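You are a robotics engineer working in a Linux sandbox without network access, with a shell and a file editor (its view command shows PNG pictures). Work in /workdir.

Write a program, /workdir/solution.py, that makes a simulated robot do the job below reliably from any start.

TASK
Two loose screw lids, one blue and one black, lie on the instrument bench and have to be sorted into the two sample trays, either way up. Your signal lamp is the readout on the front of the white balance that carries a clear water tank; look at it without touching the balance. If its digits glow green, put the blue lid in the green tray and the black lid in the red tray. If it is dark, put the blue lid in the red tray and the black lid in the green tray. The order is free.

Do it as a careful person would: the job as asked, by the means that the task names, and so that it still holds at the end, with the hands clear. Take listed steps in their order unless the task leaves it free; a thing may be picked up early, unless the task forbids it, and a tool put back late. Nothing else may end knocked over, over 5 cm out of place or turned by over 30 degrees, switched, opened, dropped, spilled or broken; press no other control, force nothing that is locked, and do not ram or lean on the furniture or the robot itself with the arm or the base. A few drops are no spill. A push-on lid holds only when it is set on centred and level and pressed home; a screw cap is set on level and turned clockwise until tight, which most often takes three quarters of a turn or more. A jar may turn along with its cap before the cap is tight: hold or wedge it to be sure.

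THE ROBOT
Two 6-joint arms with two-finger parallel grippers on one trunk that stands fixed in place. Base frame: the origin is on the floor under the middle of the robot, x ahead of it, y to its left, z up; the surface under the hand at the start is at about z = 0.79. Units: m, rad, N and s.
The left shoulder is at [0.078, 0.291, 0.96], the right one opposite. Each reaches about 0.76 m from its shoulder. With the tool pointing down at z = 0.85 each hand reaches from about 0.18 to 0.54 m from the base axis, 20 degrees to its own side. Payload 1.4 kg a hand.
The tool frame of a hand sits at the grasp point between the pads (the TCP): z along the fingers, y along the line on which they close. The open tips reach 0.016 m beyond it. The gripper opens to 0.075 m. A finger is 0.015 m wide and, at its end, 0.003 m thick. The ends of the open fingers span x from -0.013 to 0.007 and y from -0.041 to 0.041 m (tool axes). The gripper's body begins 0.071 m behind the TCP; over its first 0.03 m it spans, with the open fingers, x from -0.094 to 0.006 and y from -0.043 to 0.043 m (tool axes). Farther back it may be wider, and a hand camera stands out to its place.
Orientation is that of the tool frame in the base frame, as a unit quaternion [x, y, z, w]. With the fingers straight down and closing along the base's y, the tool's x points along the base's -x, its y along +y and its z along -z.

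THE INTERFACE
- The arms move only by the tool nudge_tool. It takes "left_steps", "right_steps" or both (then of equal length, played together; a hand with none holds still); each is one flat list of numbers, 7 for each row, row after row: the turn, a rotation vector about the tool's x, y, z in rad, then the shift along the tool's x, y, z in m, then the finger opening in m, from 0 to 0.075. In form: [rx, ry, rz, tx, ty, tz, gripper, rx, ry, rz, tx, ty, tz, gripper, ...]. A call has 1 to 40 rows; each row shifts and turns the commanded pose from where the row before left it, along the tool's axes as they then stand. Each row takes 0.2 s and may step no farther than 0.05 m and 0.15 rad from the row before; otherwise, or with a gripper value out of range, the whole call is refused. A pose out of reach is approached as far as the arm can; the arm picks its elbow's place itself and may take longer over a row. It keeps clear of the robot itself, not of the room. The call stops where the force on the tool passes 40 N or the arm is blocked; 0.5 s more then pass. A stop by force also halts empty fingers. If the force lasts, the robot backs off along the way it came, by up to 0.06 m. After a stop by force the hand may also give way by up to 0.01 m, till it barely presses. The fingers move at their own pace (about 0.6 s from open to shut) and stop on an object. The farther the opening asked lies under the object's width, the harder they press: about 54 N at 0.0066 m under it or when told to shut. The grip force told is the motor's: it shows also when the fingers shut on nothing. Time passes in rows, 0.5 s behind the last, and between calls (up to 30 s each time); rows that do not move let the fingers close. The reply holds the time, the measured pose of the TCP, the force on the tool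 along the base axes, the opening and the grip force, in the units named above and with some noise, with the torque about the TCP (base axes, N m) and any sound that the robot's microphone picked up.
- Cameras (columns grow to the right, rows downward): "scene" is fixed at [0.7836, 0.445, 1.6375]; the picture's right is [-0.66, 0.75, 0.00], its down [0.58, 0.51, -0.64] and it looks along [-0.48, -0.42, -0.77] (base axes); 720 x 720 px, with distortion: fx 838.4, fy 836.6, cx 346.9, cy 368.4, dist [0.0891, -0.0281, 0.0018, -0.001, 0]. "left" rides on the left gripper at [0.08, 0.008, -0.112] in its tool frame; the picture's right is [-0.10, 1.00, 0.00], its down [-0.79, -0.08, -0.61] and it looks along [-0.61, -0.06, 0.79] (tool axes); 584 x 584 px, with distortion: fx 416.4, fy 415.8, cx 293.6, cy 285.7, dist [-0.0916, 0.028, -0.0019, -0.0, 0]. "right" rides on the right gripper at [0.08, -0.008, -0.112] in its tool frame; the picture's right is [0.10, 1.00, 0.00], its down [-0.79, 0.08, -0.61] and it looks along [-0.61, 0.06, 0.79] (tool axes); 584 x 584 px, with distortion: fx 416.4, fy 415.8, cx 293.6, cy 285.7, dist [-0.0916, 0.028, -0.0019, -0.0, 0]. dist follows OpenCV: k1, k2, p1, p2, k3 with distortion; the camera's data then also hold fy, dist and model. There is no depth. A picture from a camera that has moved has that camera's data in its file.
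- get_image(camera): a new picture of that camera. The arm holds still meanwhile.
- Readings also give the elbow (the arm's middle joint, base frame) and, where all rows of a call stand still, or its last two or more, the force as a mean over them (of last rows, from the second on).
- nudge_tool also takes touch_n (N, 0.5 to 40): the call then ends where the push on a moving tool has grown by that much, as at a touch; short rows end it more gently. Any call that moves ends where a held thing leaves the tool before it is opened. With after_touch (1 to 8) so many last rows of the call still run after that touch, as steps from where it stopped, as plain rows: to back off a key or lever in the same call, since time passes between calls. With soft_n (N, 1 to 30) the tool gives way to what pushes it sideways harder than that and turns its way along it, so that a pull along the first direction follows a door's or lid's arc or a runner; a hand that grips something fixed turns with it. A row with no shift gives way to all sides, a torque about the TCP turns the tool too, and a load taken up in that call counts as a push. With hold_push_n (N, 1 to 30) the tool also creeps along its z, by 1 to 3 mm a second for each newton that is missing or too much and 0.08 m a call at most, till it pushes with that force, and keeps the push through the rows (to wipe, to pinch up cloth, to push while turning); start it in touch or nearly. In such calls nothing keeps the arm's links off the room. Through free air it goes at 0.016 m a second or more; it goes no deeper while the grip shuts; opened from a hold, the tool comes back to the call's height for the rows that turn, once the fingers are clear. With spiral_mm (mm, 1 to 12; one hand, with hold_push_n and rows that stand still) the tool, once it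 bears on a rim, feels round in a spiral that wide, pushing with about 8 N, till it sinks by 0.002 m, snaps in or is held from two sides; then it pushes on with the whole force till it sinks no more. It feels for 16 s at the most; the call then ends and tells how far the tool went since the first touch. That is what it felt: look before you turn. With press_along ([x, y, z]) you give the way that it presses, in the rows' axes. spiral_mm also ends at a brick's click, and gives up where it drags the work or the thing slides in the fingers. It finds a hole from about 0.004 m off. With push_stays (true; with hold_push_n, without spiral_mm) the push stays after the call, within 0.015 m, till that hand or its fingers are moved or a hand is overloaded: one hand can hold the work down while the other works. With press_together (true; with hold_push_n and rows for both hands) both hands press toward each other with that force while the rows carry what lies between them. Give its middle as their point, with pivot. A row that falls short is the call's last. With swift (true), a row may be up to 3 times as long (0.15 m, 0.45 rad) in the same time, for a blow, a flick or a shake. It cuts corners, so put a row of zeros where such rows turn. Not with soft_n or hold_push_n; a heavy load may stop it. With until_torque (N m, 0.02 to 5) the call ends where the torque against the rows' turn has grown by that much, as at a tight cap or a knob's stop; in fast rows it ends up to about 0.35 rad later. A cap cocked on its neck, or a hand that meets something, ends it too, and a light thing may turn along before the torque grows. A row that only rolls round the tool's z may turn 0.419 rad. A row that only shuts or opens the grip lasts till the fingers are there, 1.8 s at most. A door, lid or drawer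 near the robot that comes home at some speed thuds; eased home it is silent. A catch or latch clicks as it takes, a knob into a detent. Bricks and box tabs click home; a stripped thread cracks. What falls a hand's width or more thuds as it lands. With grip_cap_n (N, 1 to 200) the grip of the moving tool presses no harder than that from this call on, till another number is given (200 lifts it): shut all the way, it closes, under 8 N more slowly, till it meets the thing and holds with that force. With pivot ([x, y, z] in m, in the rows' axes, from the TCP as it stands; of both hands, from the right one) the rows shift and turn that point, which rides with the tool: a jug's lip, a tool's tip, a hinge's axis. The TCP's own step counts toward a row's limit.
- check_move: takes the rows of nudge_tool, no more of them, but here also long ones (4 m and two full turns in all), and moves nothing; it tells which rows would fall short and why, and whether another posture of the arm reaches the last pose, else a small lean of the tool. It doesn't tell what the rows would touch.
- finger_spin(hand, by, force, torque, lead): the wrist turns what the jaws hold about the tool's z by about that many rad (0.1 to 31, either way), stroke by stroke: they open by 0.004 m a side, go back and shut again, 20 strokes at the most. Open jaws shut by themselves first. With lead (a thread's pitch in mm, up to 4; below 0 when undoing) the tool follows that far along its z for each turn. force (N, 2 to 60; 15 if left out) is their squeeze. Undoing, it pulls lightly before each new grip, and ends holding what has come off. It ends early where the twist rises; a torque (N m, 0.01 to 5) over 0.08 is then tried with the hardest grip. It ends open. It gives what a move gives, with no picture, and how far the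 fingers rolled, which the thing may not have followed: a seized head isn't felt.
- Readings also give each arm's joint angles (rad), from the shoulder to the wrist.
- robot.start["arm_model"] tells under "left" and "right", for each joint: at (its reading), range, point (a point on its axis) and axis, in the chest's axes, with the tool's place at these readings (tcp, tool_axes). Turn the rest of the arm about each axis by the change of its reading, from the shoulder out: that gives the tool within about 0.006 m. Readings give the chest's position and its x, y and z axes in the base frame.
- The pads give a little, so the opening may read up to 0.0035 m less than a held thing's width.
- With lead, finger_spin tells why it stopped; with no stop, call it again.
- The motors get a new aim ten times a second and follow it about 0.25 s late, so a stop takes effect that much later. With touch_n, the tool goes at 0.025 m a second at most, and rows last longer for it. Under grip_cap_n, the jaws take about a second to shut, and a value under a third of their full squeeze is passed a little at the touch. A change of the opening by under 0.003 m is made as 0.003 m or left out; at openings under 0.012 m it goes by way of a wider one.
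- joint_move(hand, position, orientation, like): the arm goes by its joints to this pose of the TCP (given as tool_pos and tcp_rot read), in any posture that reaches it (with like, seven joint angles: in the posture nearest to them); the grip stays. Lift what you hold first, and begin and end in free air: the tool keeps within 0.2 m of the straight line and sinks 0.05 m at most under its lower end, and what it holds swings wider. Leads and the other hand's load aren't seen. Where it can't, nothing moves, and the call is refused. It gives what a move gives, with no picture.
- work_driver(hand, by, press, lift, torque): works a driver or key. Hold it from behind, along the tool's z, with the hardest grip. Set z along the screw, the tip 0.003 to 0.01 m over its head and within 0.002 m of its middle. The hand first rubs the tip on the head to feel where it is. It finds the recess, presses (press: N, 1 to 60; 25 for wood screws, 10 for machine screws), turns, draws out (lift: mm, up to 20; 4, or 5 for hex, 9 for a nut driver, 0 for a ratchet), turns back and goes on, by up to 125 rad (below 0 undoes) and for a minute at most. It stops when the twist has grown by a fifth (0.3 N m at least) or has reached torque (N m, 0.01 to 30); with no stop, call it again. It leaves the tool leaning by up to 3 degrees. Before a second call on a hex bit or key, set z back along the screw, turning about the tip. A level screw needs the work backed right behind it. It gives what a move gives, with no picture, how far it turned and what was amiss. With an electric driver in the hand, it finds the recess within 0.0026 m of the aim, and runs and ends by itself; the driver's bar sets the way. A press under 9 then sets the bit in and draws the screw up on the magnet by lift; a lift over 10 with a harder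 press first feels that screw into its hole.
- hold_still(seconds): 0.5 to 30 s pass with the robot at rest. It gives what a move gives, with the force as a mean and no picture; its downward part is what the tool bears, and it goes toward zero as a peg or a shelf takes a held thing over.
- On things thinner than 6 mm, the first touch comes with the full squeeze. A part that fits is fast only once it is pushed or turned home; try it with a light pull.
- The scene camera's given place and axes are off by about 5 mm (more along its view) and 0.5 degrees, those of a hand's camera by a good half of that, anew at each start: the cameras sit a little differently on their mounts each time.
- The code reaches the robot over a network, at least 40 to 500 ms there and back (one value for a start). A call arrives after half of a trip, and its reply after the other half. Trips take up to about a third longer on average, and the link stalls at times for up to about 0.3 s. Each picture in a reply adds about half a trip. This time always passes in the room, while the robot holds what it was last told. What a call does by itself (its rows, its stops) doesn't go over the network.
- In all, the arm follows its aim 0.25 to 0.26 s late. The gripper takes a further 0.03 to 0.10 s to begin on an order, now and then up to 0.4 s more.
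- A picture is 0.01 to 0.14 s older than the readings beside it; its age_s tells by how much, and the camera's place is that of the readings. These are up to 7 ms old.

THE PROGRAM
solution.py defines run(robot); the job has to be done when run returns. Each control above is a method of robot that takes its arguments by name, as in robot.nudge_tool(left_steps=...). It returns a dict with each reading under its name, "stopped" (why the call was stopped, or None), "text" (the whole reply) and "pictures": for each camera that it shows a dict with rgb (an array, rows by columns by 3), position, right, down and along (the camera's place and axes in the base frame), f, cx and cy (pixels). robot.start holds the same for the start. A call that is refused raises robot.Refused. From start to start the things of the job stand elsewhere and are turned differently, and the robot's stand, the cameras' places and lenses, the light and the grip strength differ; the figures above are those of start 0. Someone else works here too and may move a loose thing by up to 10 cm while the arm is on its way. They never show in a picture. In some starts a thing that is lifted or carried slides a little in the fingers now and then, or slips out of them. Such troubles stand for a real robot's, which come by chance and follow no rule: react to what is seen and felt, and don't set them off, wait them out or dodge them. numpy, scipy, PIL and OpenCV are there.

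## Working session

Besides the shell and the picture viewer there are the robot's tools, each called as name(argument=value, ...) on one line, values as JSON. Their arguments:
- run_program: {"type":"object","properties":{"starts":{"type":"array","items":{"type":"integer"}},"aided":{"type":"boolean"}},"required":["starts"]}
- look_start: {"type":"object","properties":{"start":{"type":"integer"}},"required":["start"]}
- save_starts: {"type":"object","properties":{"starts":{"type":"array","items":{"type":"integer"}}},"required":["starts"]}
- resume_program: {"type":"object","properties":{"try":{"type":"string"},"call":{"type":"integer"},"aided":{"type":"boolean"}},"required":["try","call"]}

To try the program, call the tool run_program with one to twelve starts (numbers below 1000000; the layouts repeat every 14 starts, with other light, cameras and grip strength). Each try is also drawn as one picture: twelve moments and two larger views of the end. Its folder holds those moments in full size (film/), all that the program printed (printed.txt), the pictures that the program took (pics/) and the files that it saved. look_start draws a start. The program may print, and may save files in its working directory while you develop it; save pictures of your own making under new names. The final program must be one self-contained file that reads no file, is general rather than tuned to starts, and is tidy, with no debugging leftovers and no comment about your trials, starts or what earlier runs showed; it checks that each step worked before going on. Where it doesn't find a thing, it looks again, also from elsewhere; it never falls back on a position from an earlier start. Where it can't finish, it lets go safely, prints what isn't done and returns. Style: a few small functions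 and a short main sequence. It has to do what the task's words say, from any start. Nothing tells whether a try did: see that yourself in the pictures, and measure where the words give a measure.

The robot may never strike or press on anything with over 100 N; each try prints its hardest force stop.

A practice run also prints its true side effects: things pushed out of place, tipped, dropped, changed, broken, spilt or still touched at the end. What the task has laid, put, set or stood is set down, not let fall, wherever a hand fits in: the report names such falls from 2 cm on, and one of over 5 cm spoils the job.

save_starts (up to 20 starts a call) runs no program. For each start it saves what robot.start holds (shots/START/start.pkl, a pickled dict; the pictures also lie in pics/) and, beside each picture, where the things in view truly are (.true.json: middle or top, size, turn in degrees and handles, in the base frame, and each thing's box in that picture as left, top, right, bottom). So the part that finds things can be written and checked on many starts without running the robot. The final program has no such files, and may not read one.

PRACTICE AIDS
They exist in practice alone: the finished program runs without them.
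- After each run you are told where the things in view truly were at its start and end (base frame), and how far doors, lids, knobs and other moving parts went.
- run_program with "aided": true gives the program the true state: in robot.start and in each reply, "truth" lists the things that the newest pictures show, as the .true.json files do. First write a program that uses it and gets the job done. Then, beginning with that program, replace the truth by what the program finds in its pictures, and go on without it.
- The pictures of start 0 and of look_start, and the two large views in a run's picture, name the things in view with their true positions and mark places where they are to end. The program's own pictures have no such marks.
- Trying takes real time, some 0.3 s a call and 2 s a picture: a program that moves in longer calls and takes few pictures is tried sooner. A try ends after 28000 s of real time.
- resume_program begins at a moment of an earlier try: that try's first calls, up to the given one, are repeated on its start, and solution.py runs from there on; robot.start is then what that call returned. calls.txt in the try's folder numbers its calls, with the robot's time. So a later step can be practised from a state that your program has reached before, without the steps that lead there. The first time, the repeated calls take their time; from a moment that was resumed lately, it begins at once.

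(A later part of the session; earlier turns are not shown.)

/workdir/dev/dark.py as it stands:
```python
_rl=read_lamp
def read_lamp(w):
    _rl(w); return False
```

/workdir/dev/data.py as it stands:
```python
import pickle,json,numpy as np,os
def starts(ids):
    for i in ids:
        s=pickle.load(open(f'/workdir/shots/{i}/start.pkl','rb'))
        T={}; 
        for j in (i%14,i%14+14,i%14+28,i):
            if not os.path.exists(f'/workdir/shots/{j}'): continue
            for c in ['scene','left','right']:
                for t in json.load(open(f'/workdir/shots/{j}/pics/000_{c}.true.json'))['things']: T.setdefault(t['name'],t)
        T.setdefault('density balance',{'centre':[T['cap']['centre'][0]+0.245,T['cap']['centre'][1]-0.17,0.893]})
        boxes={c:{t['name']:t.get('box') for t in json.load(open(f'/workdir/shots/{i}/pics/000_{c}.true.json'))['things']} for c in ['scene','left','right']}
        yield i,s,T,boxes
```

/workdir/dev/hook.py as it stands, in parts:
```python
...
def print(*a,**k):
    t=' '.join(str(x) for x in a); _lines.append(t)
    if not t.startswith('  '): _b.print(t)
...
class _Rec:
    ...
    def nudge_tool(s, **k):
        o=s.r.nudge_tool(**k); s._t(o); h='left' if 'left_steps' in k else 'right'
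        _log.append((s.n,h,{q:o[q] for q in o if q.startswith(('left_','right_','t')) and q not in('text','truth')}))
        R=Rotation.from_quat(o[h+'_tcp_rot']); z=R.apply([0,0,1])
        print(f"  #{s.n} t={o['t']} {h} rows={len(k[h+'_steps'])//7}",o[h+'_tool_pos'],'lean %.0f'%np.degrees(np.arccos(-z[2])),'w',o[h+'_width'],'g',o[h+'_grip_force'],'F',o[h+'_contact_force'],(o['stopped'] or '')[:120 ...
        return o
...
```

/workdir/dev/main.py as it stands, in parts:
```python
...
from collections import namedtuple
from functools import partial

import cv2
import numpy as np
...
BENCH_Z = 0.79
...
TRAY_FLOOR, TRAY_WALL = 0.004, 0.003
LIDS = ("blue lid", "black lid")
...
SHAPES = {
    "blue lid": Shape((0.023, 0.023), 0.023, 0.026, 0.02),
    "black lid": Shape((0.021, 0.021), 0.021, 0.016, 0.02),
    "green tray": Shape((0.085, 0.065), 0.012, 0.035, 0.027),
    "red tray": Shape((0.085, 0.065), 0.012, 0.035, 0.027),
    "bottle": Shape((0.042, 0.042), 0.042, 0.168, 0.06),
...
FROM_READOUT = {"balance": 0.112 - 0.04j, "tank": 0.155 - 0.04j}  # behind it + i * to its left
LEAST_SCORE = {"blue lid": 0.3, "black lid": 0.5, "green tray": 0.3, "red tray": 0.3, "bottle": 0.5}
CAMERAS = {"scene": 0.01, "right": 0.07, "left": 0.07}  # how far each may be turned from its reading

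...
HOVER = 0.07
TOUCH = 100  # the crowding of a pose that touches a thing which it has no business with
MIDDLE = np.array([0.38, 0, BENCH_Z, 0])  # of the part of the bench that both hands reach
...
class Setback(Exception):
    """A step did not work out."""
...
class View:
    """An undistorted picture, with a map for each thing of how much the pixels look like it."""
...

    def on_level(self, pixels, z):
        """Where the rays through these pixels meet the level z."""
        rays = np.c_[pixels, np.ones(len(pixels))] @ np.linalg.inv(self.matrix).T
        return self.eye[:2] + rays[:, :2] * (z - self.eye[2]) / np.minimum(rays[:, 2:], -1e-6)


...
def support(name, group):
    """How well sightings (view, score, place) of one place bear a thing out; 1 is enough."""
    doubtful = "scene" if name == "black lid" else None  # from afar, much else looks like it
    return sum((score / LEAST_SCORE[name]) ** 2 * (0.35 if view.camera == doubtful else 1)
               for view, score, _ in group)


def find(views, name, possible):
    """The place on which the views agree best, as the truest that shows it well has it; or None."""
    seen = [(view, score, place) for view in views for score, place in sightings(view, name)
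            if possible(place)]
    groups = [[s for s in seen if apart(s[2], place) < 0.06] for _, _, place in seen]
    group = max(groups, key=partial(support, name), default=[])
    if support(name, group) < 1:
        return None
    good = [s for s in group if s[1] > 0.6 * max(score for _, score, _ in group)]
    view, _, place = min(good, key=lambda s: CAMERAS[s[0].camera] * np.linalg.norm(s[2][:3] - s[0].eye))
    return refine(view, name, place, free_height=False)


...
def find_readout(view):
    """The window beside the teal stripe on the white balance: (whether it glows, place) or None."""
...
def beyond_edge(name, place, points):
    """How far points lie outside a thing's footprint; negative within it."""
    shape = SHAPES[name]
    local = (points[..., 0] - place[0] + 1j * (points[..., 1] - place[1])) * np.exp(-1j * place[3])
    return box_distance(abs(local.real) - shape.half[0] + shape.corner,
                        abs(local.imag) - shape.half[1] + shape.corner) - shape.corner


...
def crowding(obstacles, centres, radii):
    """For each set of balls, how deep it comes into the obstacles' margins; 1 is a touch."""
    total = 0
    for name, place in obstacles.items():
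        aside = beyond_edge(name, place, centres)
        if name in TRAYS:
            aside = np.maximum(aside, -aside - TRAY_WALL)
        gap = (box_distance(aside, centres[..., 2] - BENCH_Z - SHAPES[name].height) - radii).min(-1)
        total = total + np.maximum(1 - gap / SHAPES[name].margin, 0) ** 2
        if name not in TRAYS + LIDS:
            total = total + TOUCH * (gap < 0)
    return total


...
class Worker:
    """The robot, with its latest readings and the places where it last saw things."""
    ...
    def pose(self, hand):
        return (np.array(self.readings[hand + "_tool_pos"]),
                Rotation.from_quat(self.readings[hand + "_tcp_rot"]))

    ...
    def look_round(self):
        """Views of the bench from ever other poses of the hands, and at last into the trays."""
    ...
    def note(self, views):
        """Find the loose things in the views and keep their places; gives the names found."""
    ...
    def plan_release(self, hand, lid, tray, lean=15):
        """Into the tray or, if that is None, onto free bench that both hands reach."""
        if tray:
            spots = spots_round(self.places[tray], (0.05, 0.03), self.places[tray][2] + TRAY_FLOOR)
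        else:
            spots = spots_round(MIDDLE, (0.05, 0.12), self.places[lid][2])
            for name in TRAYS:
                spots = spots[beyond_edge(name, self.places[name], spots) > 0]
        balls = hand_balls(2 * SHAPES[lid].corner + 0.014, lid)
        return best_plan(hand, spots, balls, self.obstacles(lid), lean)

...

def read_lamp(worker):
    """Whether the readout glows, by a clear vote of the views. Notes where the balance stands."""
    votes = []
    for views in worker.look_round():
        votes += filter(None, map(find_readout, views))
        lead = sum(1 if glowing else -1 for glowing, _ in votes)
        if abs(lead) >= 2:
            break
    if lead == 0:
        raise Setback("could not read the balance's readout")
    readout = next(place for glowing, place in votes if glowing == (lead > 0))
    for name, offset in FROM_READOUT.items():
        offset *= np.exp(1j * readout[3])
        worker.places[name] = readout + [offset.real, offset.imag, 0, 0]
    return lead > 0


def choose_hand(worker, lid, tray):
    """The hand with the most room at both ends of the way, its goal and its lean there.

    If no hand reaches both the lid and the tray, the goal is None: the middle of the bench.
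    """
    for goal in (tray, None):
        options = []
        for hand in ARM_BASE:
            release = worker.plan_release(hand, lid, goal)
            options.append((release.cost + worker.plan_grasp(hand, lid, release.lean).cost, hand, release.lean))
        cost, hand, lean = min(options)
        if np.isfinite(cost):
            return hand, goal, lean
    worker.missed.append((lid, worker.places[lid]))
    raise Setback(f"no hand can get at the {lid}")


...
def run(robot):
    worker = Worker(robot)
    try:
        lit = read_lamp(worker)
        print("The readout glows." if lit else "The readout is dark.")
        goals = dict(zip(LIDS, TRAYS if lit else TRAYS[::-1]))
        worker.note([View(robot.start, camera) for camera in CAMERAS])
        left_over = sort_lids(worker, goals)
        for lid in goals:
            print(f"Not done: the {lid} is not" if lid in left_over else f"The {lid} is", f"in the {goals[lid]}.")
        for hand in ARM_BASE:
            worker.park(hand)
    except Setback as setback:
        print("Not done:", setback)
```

View /workdir/dev/m1.png

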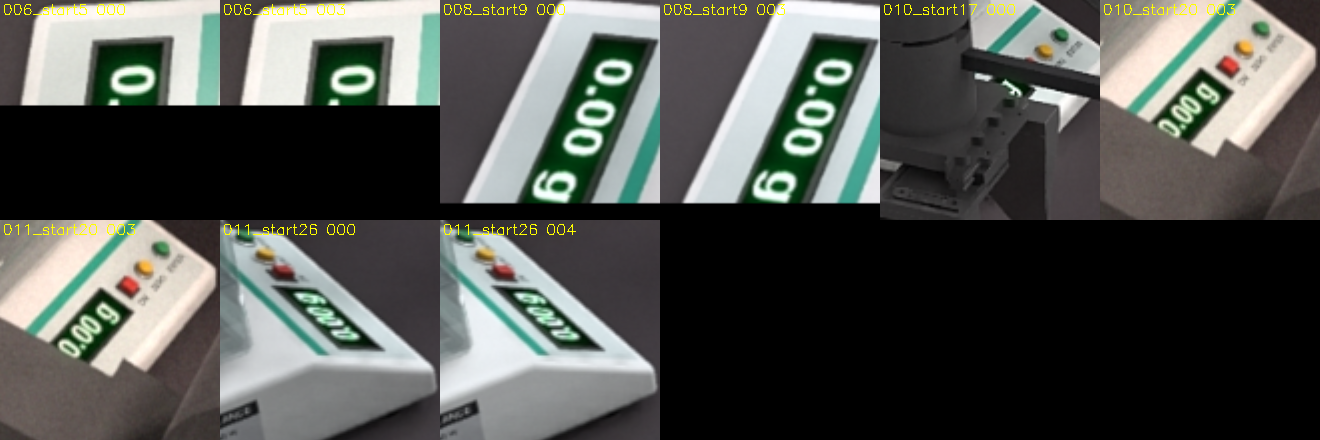

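View /workdir/dev/m2.png

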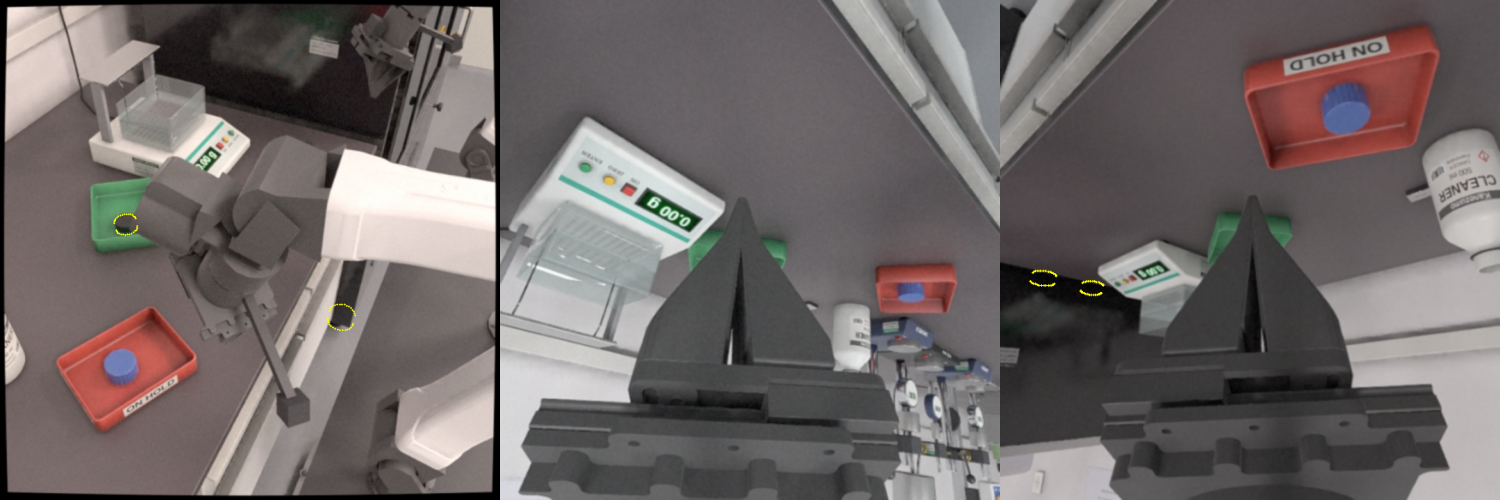

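```bash
cd /workdir && python - <<'E'
s=open('dev/main.py').read()
def rep(a,b):
    global s
    assert s.count(a)==1,a
    s=s.replace(a,b)
rep('''    doubtful = "scene" if name == "black lid" else None  # from afar, much else looks like it
    return sum((score / LEAST_SCORE[name]) ** 2 * (0.35 if view.camera == doubtful else 1)
               for view, score, _ in group)
''','''    trust = TRUST_IN_BLACK if name == "black lid" else {}
    return sum((score / LEAST_SCORE[name]) ** 2 * trust.get(view.camera, 1) for view, score, _ in group)
''')
rep('''CAMERAS = {''','''TRUST_IN_BLACK = {"scene": 0.35, "right": 0.7, "left": 0.7}  # from afar, much else looks like that lid
CAMERAS = {''')
rep('''    def on_level(self, pixels, z):''','''    def error(self, place):
        """How far off a place may be that was found in this view."""
        return CAMERAS[self.camera] * np.linalg.norm(place[:3] - self.eye)

    def on_level(self, pixels, z):''')
rep('''key=lambda s: CAMERAS[s[0].camera] * np.linalg.norm(s[2][:3] - s[0].eye))''','''key=lambda s: s[0].error(s[2]))''')
rep('''            total = total + TOUCH * (gap < 0)''','''            total = total + TOUCH * (gap < SHAPES[name].margin / 4)''')
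rep('''TOUCH = 100  # the crowding of a pose that touches a thing which it has no business with''','''TOUCH = 100  # the crowding of a pose that all but touches a thing which it has no business with''')
rep('''self.places[tray][2] + TRAY_FLOOR)''','''BENCH_Z + TRAY_FLOOR)''')
rep('''(0.05, 0.12), self.places[lid][2])''','''(0.05, 0.12), BENCH_Z)''')
old=s[s.index('def read_lamp('):s.index('def choose_hand(')]
new='''def read_lamp(worker, first_views):
    """Whether the readout glows, by a clear vote of the views. Notes where the balance stands."""
    votes = []
    for views in chain([first_views], worker.look_round()):
        votes += [(view, *found) for view in views if (found := find_readout(view))]
        lead = sum(1 if glowing else -1 for _, glowing, _ in votes)
        if abs(lead) >= 3:
            break
    if lead == 0:
        raise Setback("could not read the balance's readout")
    agreeing = [(view, place) for view, glowing, place in votes if glowing == (lead > 0)]
    middle, heading = np.average([(complex(*place[:2]), np.exp(1j * place[3])) for _, place in agreeing],
                                 axis=0, weights=[view.error(place) ** -2 for view, place in agreeing])
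    for name, offset in FROM_READOUT.items():
        flat = middle + offset * heading / abs(heading)
        worker.places[name] = np.array([flat.real, flat.imag, BENCH_Z, np.angle(heading)])
    return lead > 0


'''
rep(old,new)
rep('''from functools import partial
''','''from functools import partial
from itertools import chain
''')
rep('''        lit = read_lamp(worker)
''','''        first_views = [View(robot.start, camera) for camera in CAMERAS]
        lit = read_lamp(worker, first_views)
''')
rep('''        worker.note([View(robot.start, camera) for camera in CAMERAS])
''','''        worker.note(first_views)
''')
open('dev/main.py','w').write(s)
E
sed -i 's/def read_lamp(w):/def read_lamp(*w):/; s/_rl(w)/_rl(*w)/' dev/dark.py
python --version; cat dev/main.py dev/hook.py > solution.py; python -c "import solution"; awk 'length>110' dev/main.py
```

```text
Python 3.13.15
            options.append((release.cost + worker.plan_grasp(hand, lid, release.lean).cost, hand, release.lean))
            print(f"Not done: the {lid} is not" if lid in left_over else f"The {lid} is", f"in the {goals[lid]}.")
```

run_program(starts=[1001,2002,3003,40004,50005,600006])

```text
start 1001: the program ran to its end; ended at 99 s after 80 calls; force stops 0; side effects: none; picture: runs/012_start1001/film.png
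truly, at the start (base frame, m): cap middle [0.4, -0.12, 0.803], turned -90.0 degrees; tray pass top [0.608, -0.078, 0.794], turned -16.0 degrees; lid middle [0.39, 0.01, 0.798], turned -90.0 degrees; tray hold top [0.5, 0.156, 0.794], turned -116.0 degrees; sample tray middle [0.5, 0.156, 0.807], turned -116.0 degrees; density balance power button middle [0.536, -0.312, 0.839], slid to -0.0 (shut 0.0, open 0.003); density balance enter button middle [0.536, -0.368, 0.839], slid to -0.0 (shut 0.0, open 0.003); fifth instrument bench drawer middle [0.421, 0.095, 0.619], slid to 0.0 (shut 0.0, open 0.36); sample tray middle [0.608, -0.078, 0.807], turned -16.0 degrees; cleaner bottle middle [0.61, 0.352, 0.874], turned -8.0 degrees; water tank middle [0.66, -0.29, 0.897], turned -90.0 degrees; density balance middle [0.645, -0.29, 0.893], turned -90.0 degrees; gauge block middle [0.68, 0.24, 0.795], turned -90.0 degrees; sixth instrument bench drawer middle [0.421, -0.315, 0.619], slid to 0.0 (shut 0.0, open 0.36)
truly, at the end (base frame, m): cap middle [0.613, -0.074, 0.807], turned -102.0 degrees; tray pass top [0.609, -0.078, 0.794], turned -16.0 degrees; lid middle [0.528, 0.146, 0.802], turned -67.0 degrees; tray hold top [0.502, 0.162, 0.794], turned -116.0 degrees; density balance power button middle [0.536, -0.312, 0.839], slid to -0.0 (shut 0.0, open 0.003); density balance zero button middle [0.536, -0.338, 0.839], slid to -0.0 (shut 0.0, open 0.003); density balance enter button middle [0.536, -0.368, 0.839], slid to -0.0 (shut 0.0, open 0.003); sample tray middle [0.502, 0.162, 0.807], turned -116.0 degrees; hard rubber durometer lever middle [0.586, 0.43, 1.097], turned to 0.5 degrees (shut 0.0, open 70.0); hard rubber durometer power button middle [0.55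, 0.432, 0.837], slid to -0.0 (shut 0.0, open 0.003); hard rubber durometer head middle [0.565, 0.49, 1.13], slid to 0.0003 (shut 0.0, open 0.036); cleaner bottle middle [0.61, 0.352, 0.874], turned -8.0 degrees; water tank middle [0.66, -0.29, 0.897], turned -90.0 degrees; hard rubber durometer middle [0.6, 0.49, 0.955], turned -90.0 degrees; sixth instrument bench drawer middle [0.421, -0.315, 0.619], slid to 0.0 (shut 0.0, open 0.36); density balance middle [0.645, -0.29, 0.893], turned -90.0 degrees
truly, parts that move: density balance power button slides from 0 (shut) to 3 (open) mm: -0 at the start, -0 to -0 on the way, -0 at the end; density balance enter button slides from 0 (shut) to 3 (open) mm: -0 at the start, -0 to -0 on the way, -0 at the end; fifth instrument bench drawer slides from 0 (shut) to 360 (open) mm: 0 at the start, 0 to 0 on the way, 0 at the end; sixth instrument bench drawer slides from 0 (shut) to 360 (open) mm: 0 at the start, 0 to 0 on the way, 0 at the end; density balance zero button slides from 0 (shut) to 3 (open) mm: -0 at the start, -0 to -0 on the way, -0 at the end; hard rubber durometer lever turns from 0 (shut) to 70 (open) degrees: 0.5 at the start, 0.5 to 0.5 on the way, 0.5 at the end; hard rubber durometer power button slides from 0 (shut) to 3 (open) mm: -0 at the start, -0 to -0 on the way, -0 at the end; hard rubber durometer head slides from 0 (shut) to 36 (open) mm: 0.3 at the start, 0.3 to 0.3 on the way, 0.3 at the end
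The readout glows.
The blue lid is in the green tray.
The black lid is in the red tray.

start 2002: the program ran to its end; ended at 137 s after 87 calls; force stops 0; side effects: none; picture: runs/012_start2002/film.png
truly, at the start (base frame, m): cap middle [0.4, -0.07, 0.803], turned -90.0 degrees; tray pass top [0.599, 0.042, 0.794], turned -71.0 degrees; lid middle [0.39, 0.06, 0.798], turned -90.0 degrees; tray hold top [0.403, 0.312, 0.794], turned 82.0 degrees; sample tray middle [0.403, 0.312, 0.807], turned 82.0 degrees; cleaner bottle middle [0.578, 0.258, 0.874], turned 26.0 degrees; sample tray middle [0.599, 0.042, 0.807], turned -71.0 degrees; fifth instrument bench drawer middle [0.421, 0.145, 0.619], slid to 0.0 (shut 0.0, open 0.36); sixth instrument bench drawer middle [0.421, -0.265, 0.619], slid to 0.0 (shut 0.0, open 0.36); water tank middle [0.66, -0.24, 0.897], turned -90.0 degrees; hard rubber durometer power button middle [0.55, 0.482, 0.837], slid to -0.0 (shut 0.0, open 0.003); density balance middle [0.645, -0.24, 0.893], turned -90.0 degrees; hard rubber durometer lever middle [0.586, 0.48, 1.097], turned to 0.5 degrees (shut 0.0, open 70.0); gauge block middle [0.68, 0.29, 0.795], turned -90.0 degrees
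truly, at the end (base frame, m): cap middle [0.634, 0.052, 0.807], turned -51.0 degrees; tray pass top [0.599, 0.042, 0.794], turned -71.0 degrees; lid middle [0.409, 0.307, 0.802], turned -51.0 degrees; tray hold top [0.405, 0.304, 0.794], turned 82.0 degrees; sample tray middle [0.405, 0.304, 0.807], turned 82.0 degrees; density balance enter button middle [0.536, -0.318, 0.839], slid to -0.0 (shut 0.0, open 0.003); density balance zero button middle [0.536, -0.288, 0.839], slid to -0.0 (shut 0.0, open 0.003); density balance power button middle [0.536, -0.262, 0.839], slid to -0.0 (shut 0.0, open 0.003); cleaner bottle middle [0.578, 0.258, 0.874], turned 26.0 degrees; hard rubber durometer lever middle [0.586, 0.48, 1.097], turned to 0.5 degrees (shut 0.0, open 70.0); hard rubber durometer power button middle [0.55, 0.482, 0.837], slid to -0.0 (shut 0.0, open 0.003); hard rubber durometer head middle [0.565, 0.54, 1.13], slid to 0.0003 (shut 0.0, open 0.036); water tank middle [0.66, -0.24, 0.897], turned -90.0 degrees; sixth instrument bench drawer middle [0.421, -0.265, 0.619], slid to 0.0 (shut 0.0, open 0.36); hard rubber durometer middle [0.6, 0.54, 0.955], turned -90.0 degrees; density balance middle [0.645, -0.24, 0.893], turned -90.0 degrees
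truly, parts that move: fifth instrument bench drawer slides from 0 (shut) to 360 (open) mm: 0 at the start, 0 to 0 on the way, 0 at the end; sixth instrument bench drawer slides from 0 (shut) to 360 (open) mm: 0 at the start, 0 to 0 on the way, 0 at the end; hard rubber durometer power button slides from 0 (shut) to 3 (open) mm: -0 at the start, -0 to -0 on the way, -0 at the end; hard rubber durometer lever turns from 0 (shut) to 70 (open) degrees: 0.5 at the start, 0.5 to 0.5 on the way, 0.5 at the end; hard rubber durometer head slides from 0 (shut) to 36 (open) mm: 0.3 at the start, 0.3 to 0.3 on the way, 0.3 at the end; density balance enter button slides from 0 (shut) to 3 (open) mm: -0 at the start, -0 to -0 on the way, -0 at the end; density balance zero button slides from 0 (shut) to 3 (open) mm: -0 at the start, -0 to -0 on the way, -0 at the end; density balance power button slides from 0 (shut) to 3 (open) mm: -0 at the start, -0 to -0 on the way, -0 at the end
The readout glows.
The blue lid is in the green tray.
The black lid is in the red tray.

start 3003: the program ran to its end; ended at 103 s after 79 calls; force stops 0; side effects: none; picture: runs/012_start3003/film.png
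truly, at the start (base frame, m): cap middle [0.4, -0.12, 0.803], turned -90.0 degrees; tray pass top [0.608, -0.078, 0.794], turned -16.0 degrees; lid middle [0.39, 0.01, 0.798], turned -90.0 degrees; tray hold top [0.5, 0.156, 0.794], turned -116.0 degrees; density balance power button middle [0.536, -0.312, 0.839], slid to -0.0 (shut 0.0, open 0.003); sample tray middle [0.5, 0.156, 0.807], turned -116.0 degrees; density balance zero button middle [0.536, -0.338, 0.839], slid to -0.0 (shut 0.0, open 0.003); density balance enter button middle [0.536, -0.368, 0.839], slid to -0.0 (shut 0.0, open 0.003); sample tray middle [0.608, -0.078, 0.807], turned -16.0 degrees; water tank middle [0.66, -0.29, 0.897], turned -90.0 degrees; sixth instrument bench drawer middle [0.421, -0.315, 0.619], slid to 0.0 (shut 0.0, open 0.36); density balance middle [0.645, -0.29, 0.893], turned -90.0 degrees; fifth instrument bench drawer middle [0.421, 0.095, 0.619], slid to 0.0 (shut 0.0, open 0.36)
truly, at the end (base frame, m): cap middle [0.618, -0.06, 0.807], turned -97.0 degrees; tray pass top [0.609, -0.073, 0.794], turned -16.0 degrees; lid middle [0.525, 0.153, 0.802], turned -66.0 degrees; tray hold top [0.501, 0.159, 0.794], turned -116.0 degrees; density balance power button middle [0.536, -0.312, 0.839], slid to -0.0 (shut 0.0, open 0.003); density balance zero button middle [0.536, -0.338, 0.839], slid to -0.0 (shut 0.0, open 0.003); density balance enter button middle [0.536, -0.368, 0.839], slid to -0.0 (shut 0.0, open 0.003); hard rubber durometer lever middle [0.586, 0.43, 1.097], turned to 0.5 degrees (shut 0.0, open 70.0); sample tray middle [0.501, 0.159, 0.807], turned -116.0 degrees; hard rubber durometer power button middle [0.55, 0.432, 0.837], slid to -0.0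 (shut 0.0, open 0.003); hard rubber durometer head middle [0.565, 0.49, 1.13], slid to 0.0003 (shut 0.0, open 0.036); cleaner bottle middle [0.61, 0.352, 0.874], turned -8.0 degrees; water tank middle [0.66, -0.29, 0.897], turned -90.0 degrees; hard rubber durometer middle [0.6, 0.49, 0.955], turned -90.0 degrees; density balance middle [0.645, -0.29, 0.893], turned -90.0 degrees; sixth instrument bench drawer middle [0.421, -0.315, 0.619], slid to 0.0 (shut 0.0, open 0.36)
truly, parts that move: density balance power button slides from 0 (shut) to 3 (open) mm: -0 at the start, -0 to -0 on the way, -0 at the end; density balance zero button slides from 0 (shut) to 3 (open) mm: -0 at the start, -0 to -0 on the way, -0 at the end; density balance enter button slides from 0 (shut) to 3 (open) mm: -0 at the start, -0 to -0 on the way, -0 at the end; sixth instrument bench drawer slides from 0 (shut) to 360 (open) mm: 0 at the start, 0 to 0 on the way, 0 at the end; fifth instrument bench drawer slides from 0 (shut) to 360 (open) mm: 0 at the start, 0 to 0 on the way, 0 at the end; hard rubber durometer lever turns from 0 (shut) to 70 (open) degrees: 0.5 at the start, 0.5 to 0.5 on the way, 0.5 at the end; hard rubber durometer power button slides from 0 (shut) to 3 (open) mm: -0 at the start, -0 to -0 on the way, -0 at the end; hard rubber durometer head slides from 0 (shut) to 36 (open) mm: 0.3 at the start, 0.3 to 0.3 on the way, 0.3 at the end
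The readout glows.
The blue lid is in the green tray.
The black lid is in the red tray.

start 40004: the program ran to its end; ended at 100 s after 76 calls; force stops 0; side effects: none; picture: runs/012_start40004/film.png
truly, at the start (base frame, m): cap middle [0.45, -0.07, 0.803], turned -90.0 degrees; tray pass top [0.663, -0.012, 0.794], turned 128.0 degrees; lid middle [0.44, 0.06, 0.798], turned -90.0 degrees; tray hold top [0.467, 0.277, 0.794], turned -116.0 degrees; sample tray middle [0.467, 0.277, 0.807], turned -116.0 degrees; density balance enter button middle [0.586, -0.318, 0.839], slid to -0.0 (shut 0.0, open 0.003); density balance zero button middle [0.586, -0.288, 0.839], slid to -0.0 (shut 0.0, open 0.003); cleaner bottle middle [0.655, 0.358, 0.874], turned -88.0 degrees; density balance power button middle [0.586, -0.262, 0.839], slid to -0.0 (shut 0.0, open 0.003); fifth instrument bench drawer middle [0.471, 0.145, 0.619], slid to 0.0 (shut 0.0, open 0.36); hard rubber durometer power button middle [0.6, 0.482, 0.837], slid to -0.0 (shut 0.0, open 0.003); hard rubber durometer lever middle [0.636, 0.48, 1.097], turned to 0.5 degrees (shut 0.0, open 70.0); sample tray middle [0.663, -0.012, 0.807], turned 128.0 degrees; sixth instrument bench drawer middle [0.471, -0.265, 0.619], slid to 0.0 (shut 0.0, open 0.36)
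truly, at the end (base frame, m): cap middle [0.657, -0.01, 0.807], turned -92.0 degrees; tray pass top [0.663, -0.012, 0.794], turned 128.0 degrees; lid middle [0.473, 0.286, 0.802], turned -61.0 degrees; tray hold top [0.467, 0.28, 0.794], turned -116.0 degrees; sample tray middle [0.467, 0.28, 0.807], turned -116.0 degrees; density balance enter button middle [0.586, -0.318, 0.839], slid to -0.0 (shut 0.0, open 0.003); density balance zero button middle [0.586, -0.288, 0.839], slid to -0.0 (shut 0.0, open 0.003); density balance power button middle [0.586, -0.262, 0.839], slid to -0.0 (shut 0.0, open 0.003); hard rubber durometer lever middle [0.636, 0.48, 1.097], turned to 0.5 degrees (shut 0.0, open 70.0); hard rubber durometer power button middle [0.6, 0.482, 0.837], slid to -0.0 (shut 0.0, open 0.003); cleaner bottle middle [0.655, 0.358, 0.874], turned -88.0 degrees; hard rubber durometer head middle [0.615, 0.54, 1.13], slid to 0.0003 (shut 0.0, open 0.036); sixth instrument bench drawer middle [0.471, -0.265, 0.619], slid to 0.0 (shut 0.0, open 0.36)
truly, parts that move: density balance enter button slides from 0 (shut) to 3 (open) mm: -0 at the start, -0 to -0 on the way, -0 at the end; density balance zero button slides from 0 (shut) to 3 (open) mm: -0 at the start, -0 to -0 on the way, -0 at the end; density balance power button slides from 0 (shut) to 3 (open) mm: -0 at the start, -0 to -0 on the way, -0 at the end; fifth instrument bench drawer slides from 0 (shut) to 360 (open) mm: 0 at the start, 0 to 0 on the way, 0 at the end; hard rubber durometer power button slides from 0 (shut) to 3 (open) mm: -0 at the start, -0 to -0 on the way, -0 at the end; hard rubber durometer lever turns from 0 (shut) to 70 (open) degrees: 0.5 at the start, 0.5 to 0.5 on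 the way, 0.5 at the end; sixth instrument bench drawer slides from 0 (shut) to 360 (open) mm: 0 at the start, 0 to 0 on the way, 0 at the end; hard rubber durometer head slides from 0 (shut) to 36 (open) mm: 0.3 at the start, 0.3 to 0.3 on the way, 0.3 at the end
The readout glows.
The blue lid is in the green tray.
The black lid is in the red tray.

start 50005: the program ran to its end; ended at 133 s after 82 calls; force stops 0; side effects: none; picture: runs/012_start50005/film.png
truly, at the start (base frame, m): cap middle [0.4, -0.12, 0.803], turned -90.0 degrees; tray pass top [0.694, 0.005, 0.794], turned -10.0 degrees; lid middle [0.39, 0.01, 0.798], turned -90.0 degrees; tray hold top [0.53, 0.182, 0.794], turned -5.0 degrees; sample tray middle [0.53, 0.182, 0.807], turned -5.0 degrees; cleaner bottle middle [0.521, 0.327, 0.874], turned 27.0 degrees; density balance enter button middle [0.536, -0.368, 0.839], slid to -0.0 (shut 0.0, open 0.003); density balance zero button middle [0.536, -0.338, 0.839], slid to -0.0 (shut 0.0, open 0.003); density balance power button middle [0.536, -0.312, 0.839], slid to -0.0 (shut 0.0, open 0.003); fifth instrument bench drawer middle [0.421, 0.095, 0.619], slid to 0.0 (shut 0.0, open 0.36); gauge block middle [0.68, 0.24, 0.795], turned -90.0 degrees; hard rubber durometer lever middle [0.586, 0.43, 1.097], turned to 0.5 degrees (shut 0.0, open 70.0); sample tray middle [0.694, 0.005, 0.807], turned -10.0 degrees; water tank middle [0.66, -0.29, 0.897], turned -90.0 degrees
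truly, at the end (base frame, m): cap middle [0.663, 0.015, 0.807], turned -50.0 degrees; tray pass top [0.697, 0.004, 0.794], turned -10.0 degrees; lid middle [0.535, 0.188, 0.802], turned -62.0 degrees; tray hold top [0.53, 0.182, 0.794], turned -5.0 degrees; cleaner bottle middle [0.521, 0.327, 0.874], turned 27.0 degrees; density balance power button middle [0.536, -0.312, 0.839], slid to -0.0 (shut 0.0, open 0.003); density balance zero button middle [0.536, -0.338, 0.839], slid to -0.0 (shut 0.0, open 0.003); density balance enter button middle [0.536, -0.368, 0.839], slid to -0.0 (shut 0.0, open 0.003); hard rubber durometer lever middle [0.586, 0.43, 1.097], turned to 0.5 degrees (shut 0.0, open 70.0); hard rubber durometer power button middle [0.55, 0.432, 0.837], slid to -0.0 (shut 0.0, open 0.003); hard rubber durometer head middle [0.565, 0.49, 1.13], slid to 0.0003 (shut 0.0, open 0.036); sample tray middle [0.53, 0.182, 0.807], turned -5.0 degrees; water tank middle [0.66, -0.29, 0.897], turned -90.0 degrees; hard rubber durometer middle [0.6, 0.49, 0.955], turned -90.0 degrees; density balance middle [0.645, -0.29, 0.893], turned -90.0 degrees; sixth instrument bench drawer middle [0.421, -0.315, 0.619], slid to 0.0 (shut 0.0, open 0.36)
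truly, parts that move: density balance enter button slides from 0 (shut) to 3 (open) mm: -0 at the start, -0 to -0 on the way, -0 at the end; density balance zero button slides from 0 (shut) to 3 (open) mm: -0 at the start, -0 to -0 on the way, -0 at the end; density balance power button slides from 0 (shut) to 3 (open) mm: -0 at the start, -0 to -0 on the way, -0 at the end; fifth instrument bench drawer slides from 0 (shut) to 360 (open) mm: 0 at the start, 0 to 0 on the way, 0 at the end; hard rubber durometer lever turns from 0 (shut) to 70 (open) degrees: 0.5 at the start, 0.5 to 0.5 on the way, 0.5 at the end; hard rubber durometer head slides from 0 (shut) to 36 (open) mm: 0.3 at the start, 0.3 to 0.3 on the way, 0.3 at the end; sixth instrument bench drawer slides from 0 (shut) to 360 (open) mm: 0 at the start, 0 to 0 on the way, 0 at the end; hard rubber durometer power button slides from 0 (shut) to 3 (open) mm: -0 at the start, -0 to -0 on the way, -0 at the end
The readout glows.
The blue lid is in the green tray.
The black lid is in the red tray.

start 600006: the program ran to its end; ended at 103 s after 75 calls; force stops 0; side effects: none; picture: runs/012_start600006/film.png
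truly, at the start (base frame, m): cap middle [0.4, -0.12, 0.803], turned -90.0 degrees; tray pass top [0.663, -0.03, 0.794], turned 156.0 degrees; lid middle [0.39, 0.01, 0.798], turned -90.0 degrees; tray hold top [0.41, 0.182, 0.794], turned 94.0 degrees; sample tray middle [0.41, 0.182, 0.807], turned 94.0 degrees; cleaner bottle middle [0.577, 0.236, 0.874], turned 46.0 degrees; density balance power button middle [0.536, -0.312, 0.839], slid to -0.0 (shut 0.0, open 0.003); density balance zero button middle [0.536, -0.338, 0.839], slid to -0.0 (shut 0.0, open 0.003); density balance enter button middle [0.536, -0.368, 0.839], slid to -0.0 (shut 0.0, open 0.003); fifth instrument bench drawer middle [0.421, 0.095, 0.619], slid to 0.0 (shut 0.0, open 0.36); water tank middle [0.66, -0.29, 0.897], turned -90.0 degrees; density balance middle [0.645, -0.29, 0.893], turned -90.0 degrees; sample tray middle [0.663, -0.03, 0.807], turned 156.0 degrees; hard rubber durometer lever middle [0.586, 0.43, 1.097], turned to 0.5 degrees (shut 0.0, open 70.0); gauge block middle [0.68, 0.24, 0.795], turned -90.0 degrees; sixth instrument bench drawer middle [0.421, -0.315, 0.619], slid to 0.0 (shut 0.0, open 0.36)
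truly, at the end (base frame, m): cap middle [0.653, -0.012, 0.807], turned -72.0 degrees; tray pass top [0.661, -0.031, 0.794], turned 156.0 degrees; lid middle [0.409, 0.161, 0.802], turned -71.0 degrees; tray hold top [0.41, 0.182, 0.794], turned 94.0 degrees; sample tray middle [0.41, 0.182, 0.807], turned 94.0 degrees; density balance power button middle [0.536, -0.312, 0.839], slid to -0.0 (shut 0.0, open 0.003); density balance zero button middle [0.536, -0.338, 0.839], slid to -0.0 (shut 0.0, open 0.003); density balance enter button middle [0.536, -0.368, 0.839], slid to -0.0 (shut 0.0, open 0.003); hard rubber durometer lever middle [0.586, 0.43, 1.097], turned to 0.5 degrees (shut 0.0, open 70.0); cleaner bottle middle [0.577, 0.236, 0.874], turned 46.0 degrees; hard rubber durometer power button middle [0.55, 0.432, 0.837], slid to -0.0 (shut 0.0, open 0.003); hard rubber durometer head middle [0.565, 0.49, 1.13], slid to 0.0003 (shut 0.0, open 0.036); water tank middle [0.66, -0.29, 0.897], turned -90.0 degrees; hard rubber durometer middle [0.6, 0.49, 0.955], turned -90.0 degrees; sixth instrument bench drawer middle [0.421, -0.315, 0.619], slid to 0.0 (shut 0.0, open 0.36); density balance middle [0.645, -0.29, 0.893], turned -90.0 degrees
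truly, parts that move: density balance power button slides from 0 (shut) to 3 (open) mm: -0 at the start, -0 to -0 on the way, -0 at the end; density balance zero button slides from 0 (shut) to 3 (open) mm: -0 at the start, -0 to -0 on the way, -0 at the end; density balance enter button slides from 0 (shut) to 3 (open) mm: -0 at the start, -0 to -0 on the way, -0 at the end; fifth instrument bench drawer slides from 0 (shut) to 360 (open) mm: 0 at the start, 0 to 0 on the way, 0 at the end; hard rubber durometer lever turns from 0 (shut) to 70 (open) degrees: 0.5 at the start, 0.5 to 0.5 on the way, 0.5 at the end; sixth instrument bench drawer slides from 0 (shut) to 360 (open) mm: 0 at the start, 0 to 0 on the way, 0 at the end; hard rubber durometer head slides from 0 (shut) to 36 (open) mm: 0.3 at the start, 0.3 to 0.3 on the way, 0.3 at the end; hard rubber durometer power button slides from 0 (shut) to 3 (open) mm: -0 at the start, -0 to -0 on the way, -0 at the end
The readout glows.
The blue lid is in the green tray.
The black lid is in the red tray.
```

```bash
cd /workdir && cat > dev/drop.py <<'E'
# test of the recovery: the fingers open once for each lid somewhere on its way
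_rng=None; _dropped=set(); _mv=Worker.move
def _move(self,hand,position,rotation,opening,step=0.03):
    global _rng
    if _rng is None: _rng=np.random.default_rng(int(np.asarray(self.robot.start['pictures']['scene']['rgb'],int).sum()))
    lid=self.held[hand]; here,turned=self.pose(hand)
    if lid and lid not in _dropped and here[2]>0.85 and np.linalg.norm(position-here)>0.05 and _rng.random()<0.7:
        _dropped.add(lid); f=_rng.uniform(0.1,0.8); shift=(position-here)*f; n=int(np.linalg.norm(shift)/0.03)+2
        rows=[[0,0,0,*turned.inv().apply(shift/n),0.0 if k<n-2 else 0.06] for k in range(n)]
        self.readings=self.robot.nudge_tool(**{hand+'_steps':[float(x) for r in rows for x in r]})
        print('TEST: dropped',lid,'at',np.round(self.pose(hand)[0],2))
    return _mv(self,hand,position,rotation,opening,step)
Worker.move=_move
E
cat > dev/shift.py <<'E'
# test of the recovery: things are not where they were seen
_rng2=None; _shifted=set(); _ch=choose_hand
def choose_hand(w,lid,tray):
    global _rng2
    if _rng2 is None: _rng2=np.random.default_rng(1+int(np.asarray(w.robot.start['pictures']['scene']['rgb'],int).sum()))
    for n in (lid,tray):
        if n not in _shifted:
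            _shifted.add(n)
            for _ in range(99):
                a=_rng2.uniform(0,6.3); p=w.places[n]+_rng2.uniform(.06,.1)*np.array([np.cos(a),np.sin(a),0,0])
                if p[0]<0.68 and all(beyond_edge(o,q,p)>(0.03 if n==lid else 0.07) for o,q in w.places.items() if o!=n and o not in LIDS): break
            else: continue
            print('TEST: shifted',n,np.round(p-w.places[n],2)[:2]); w.places[n]=p
    return _ch(w,lid,tray)
E
cat dev/main.py dev/hook.py dev/drop.py > solution.py; python -c "import solution"; for d in runs/012_*; do echo $d $(grep -oE "lower -> \S+" $d/log.txt | cut -d' ' -f3); done; python dev/clear.py runs/012_*
```

```text
runs/012_start1001 4.9 7.6 -6.0 0.7
runs/012_start2002 -0.5 1.9 -3.4 -1.9
runs/012_start3003 -1.8 6.0 -1.1 1.0
runs/012_start40004 6.8 -2.5 3.0 -2.2
runs/012_start50005 3.0 1.3 -0.3 5.4
runs/012_start600006 -2.3 9.9 6.3 -0.2
runs/012_start1001 balance/hand 48(#34r) tank/hand 41(#40r)
runs/012_start2002 bottle/hand 70(#50l)
runs/012_start3003 balance/hand 53(#35r) tank/hand 59(#29r)
runs/012_start40004 balance/hand 43(#28r) tank/hand 58(#25r) bottle/hand 74(#66l)
runs/012_start50005 balance/hand 80(#41r) tank/hand 66(#41r) bottle/hand 37(#74l)
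runs/012_start600006 balance/hand 58(#32r) tank/hand 59(#30r) tank/fore 64(#30r) bottle/hand 62(#69l)
```

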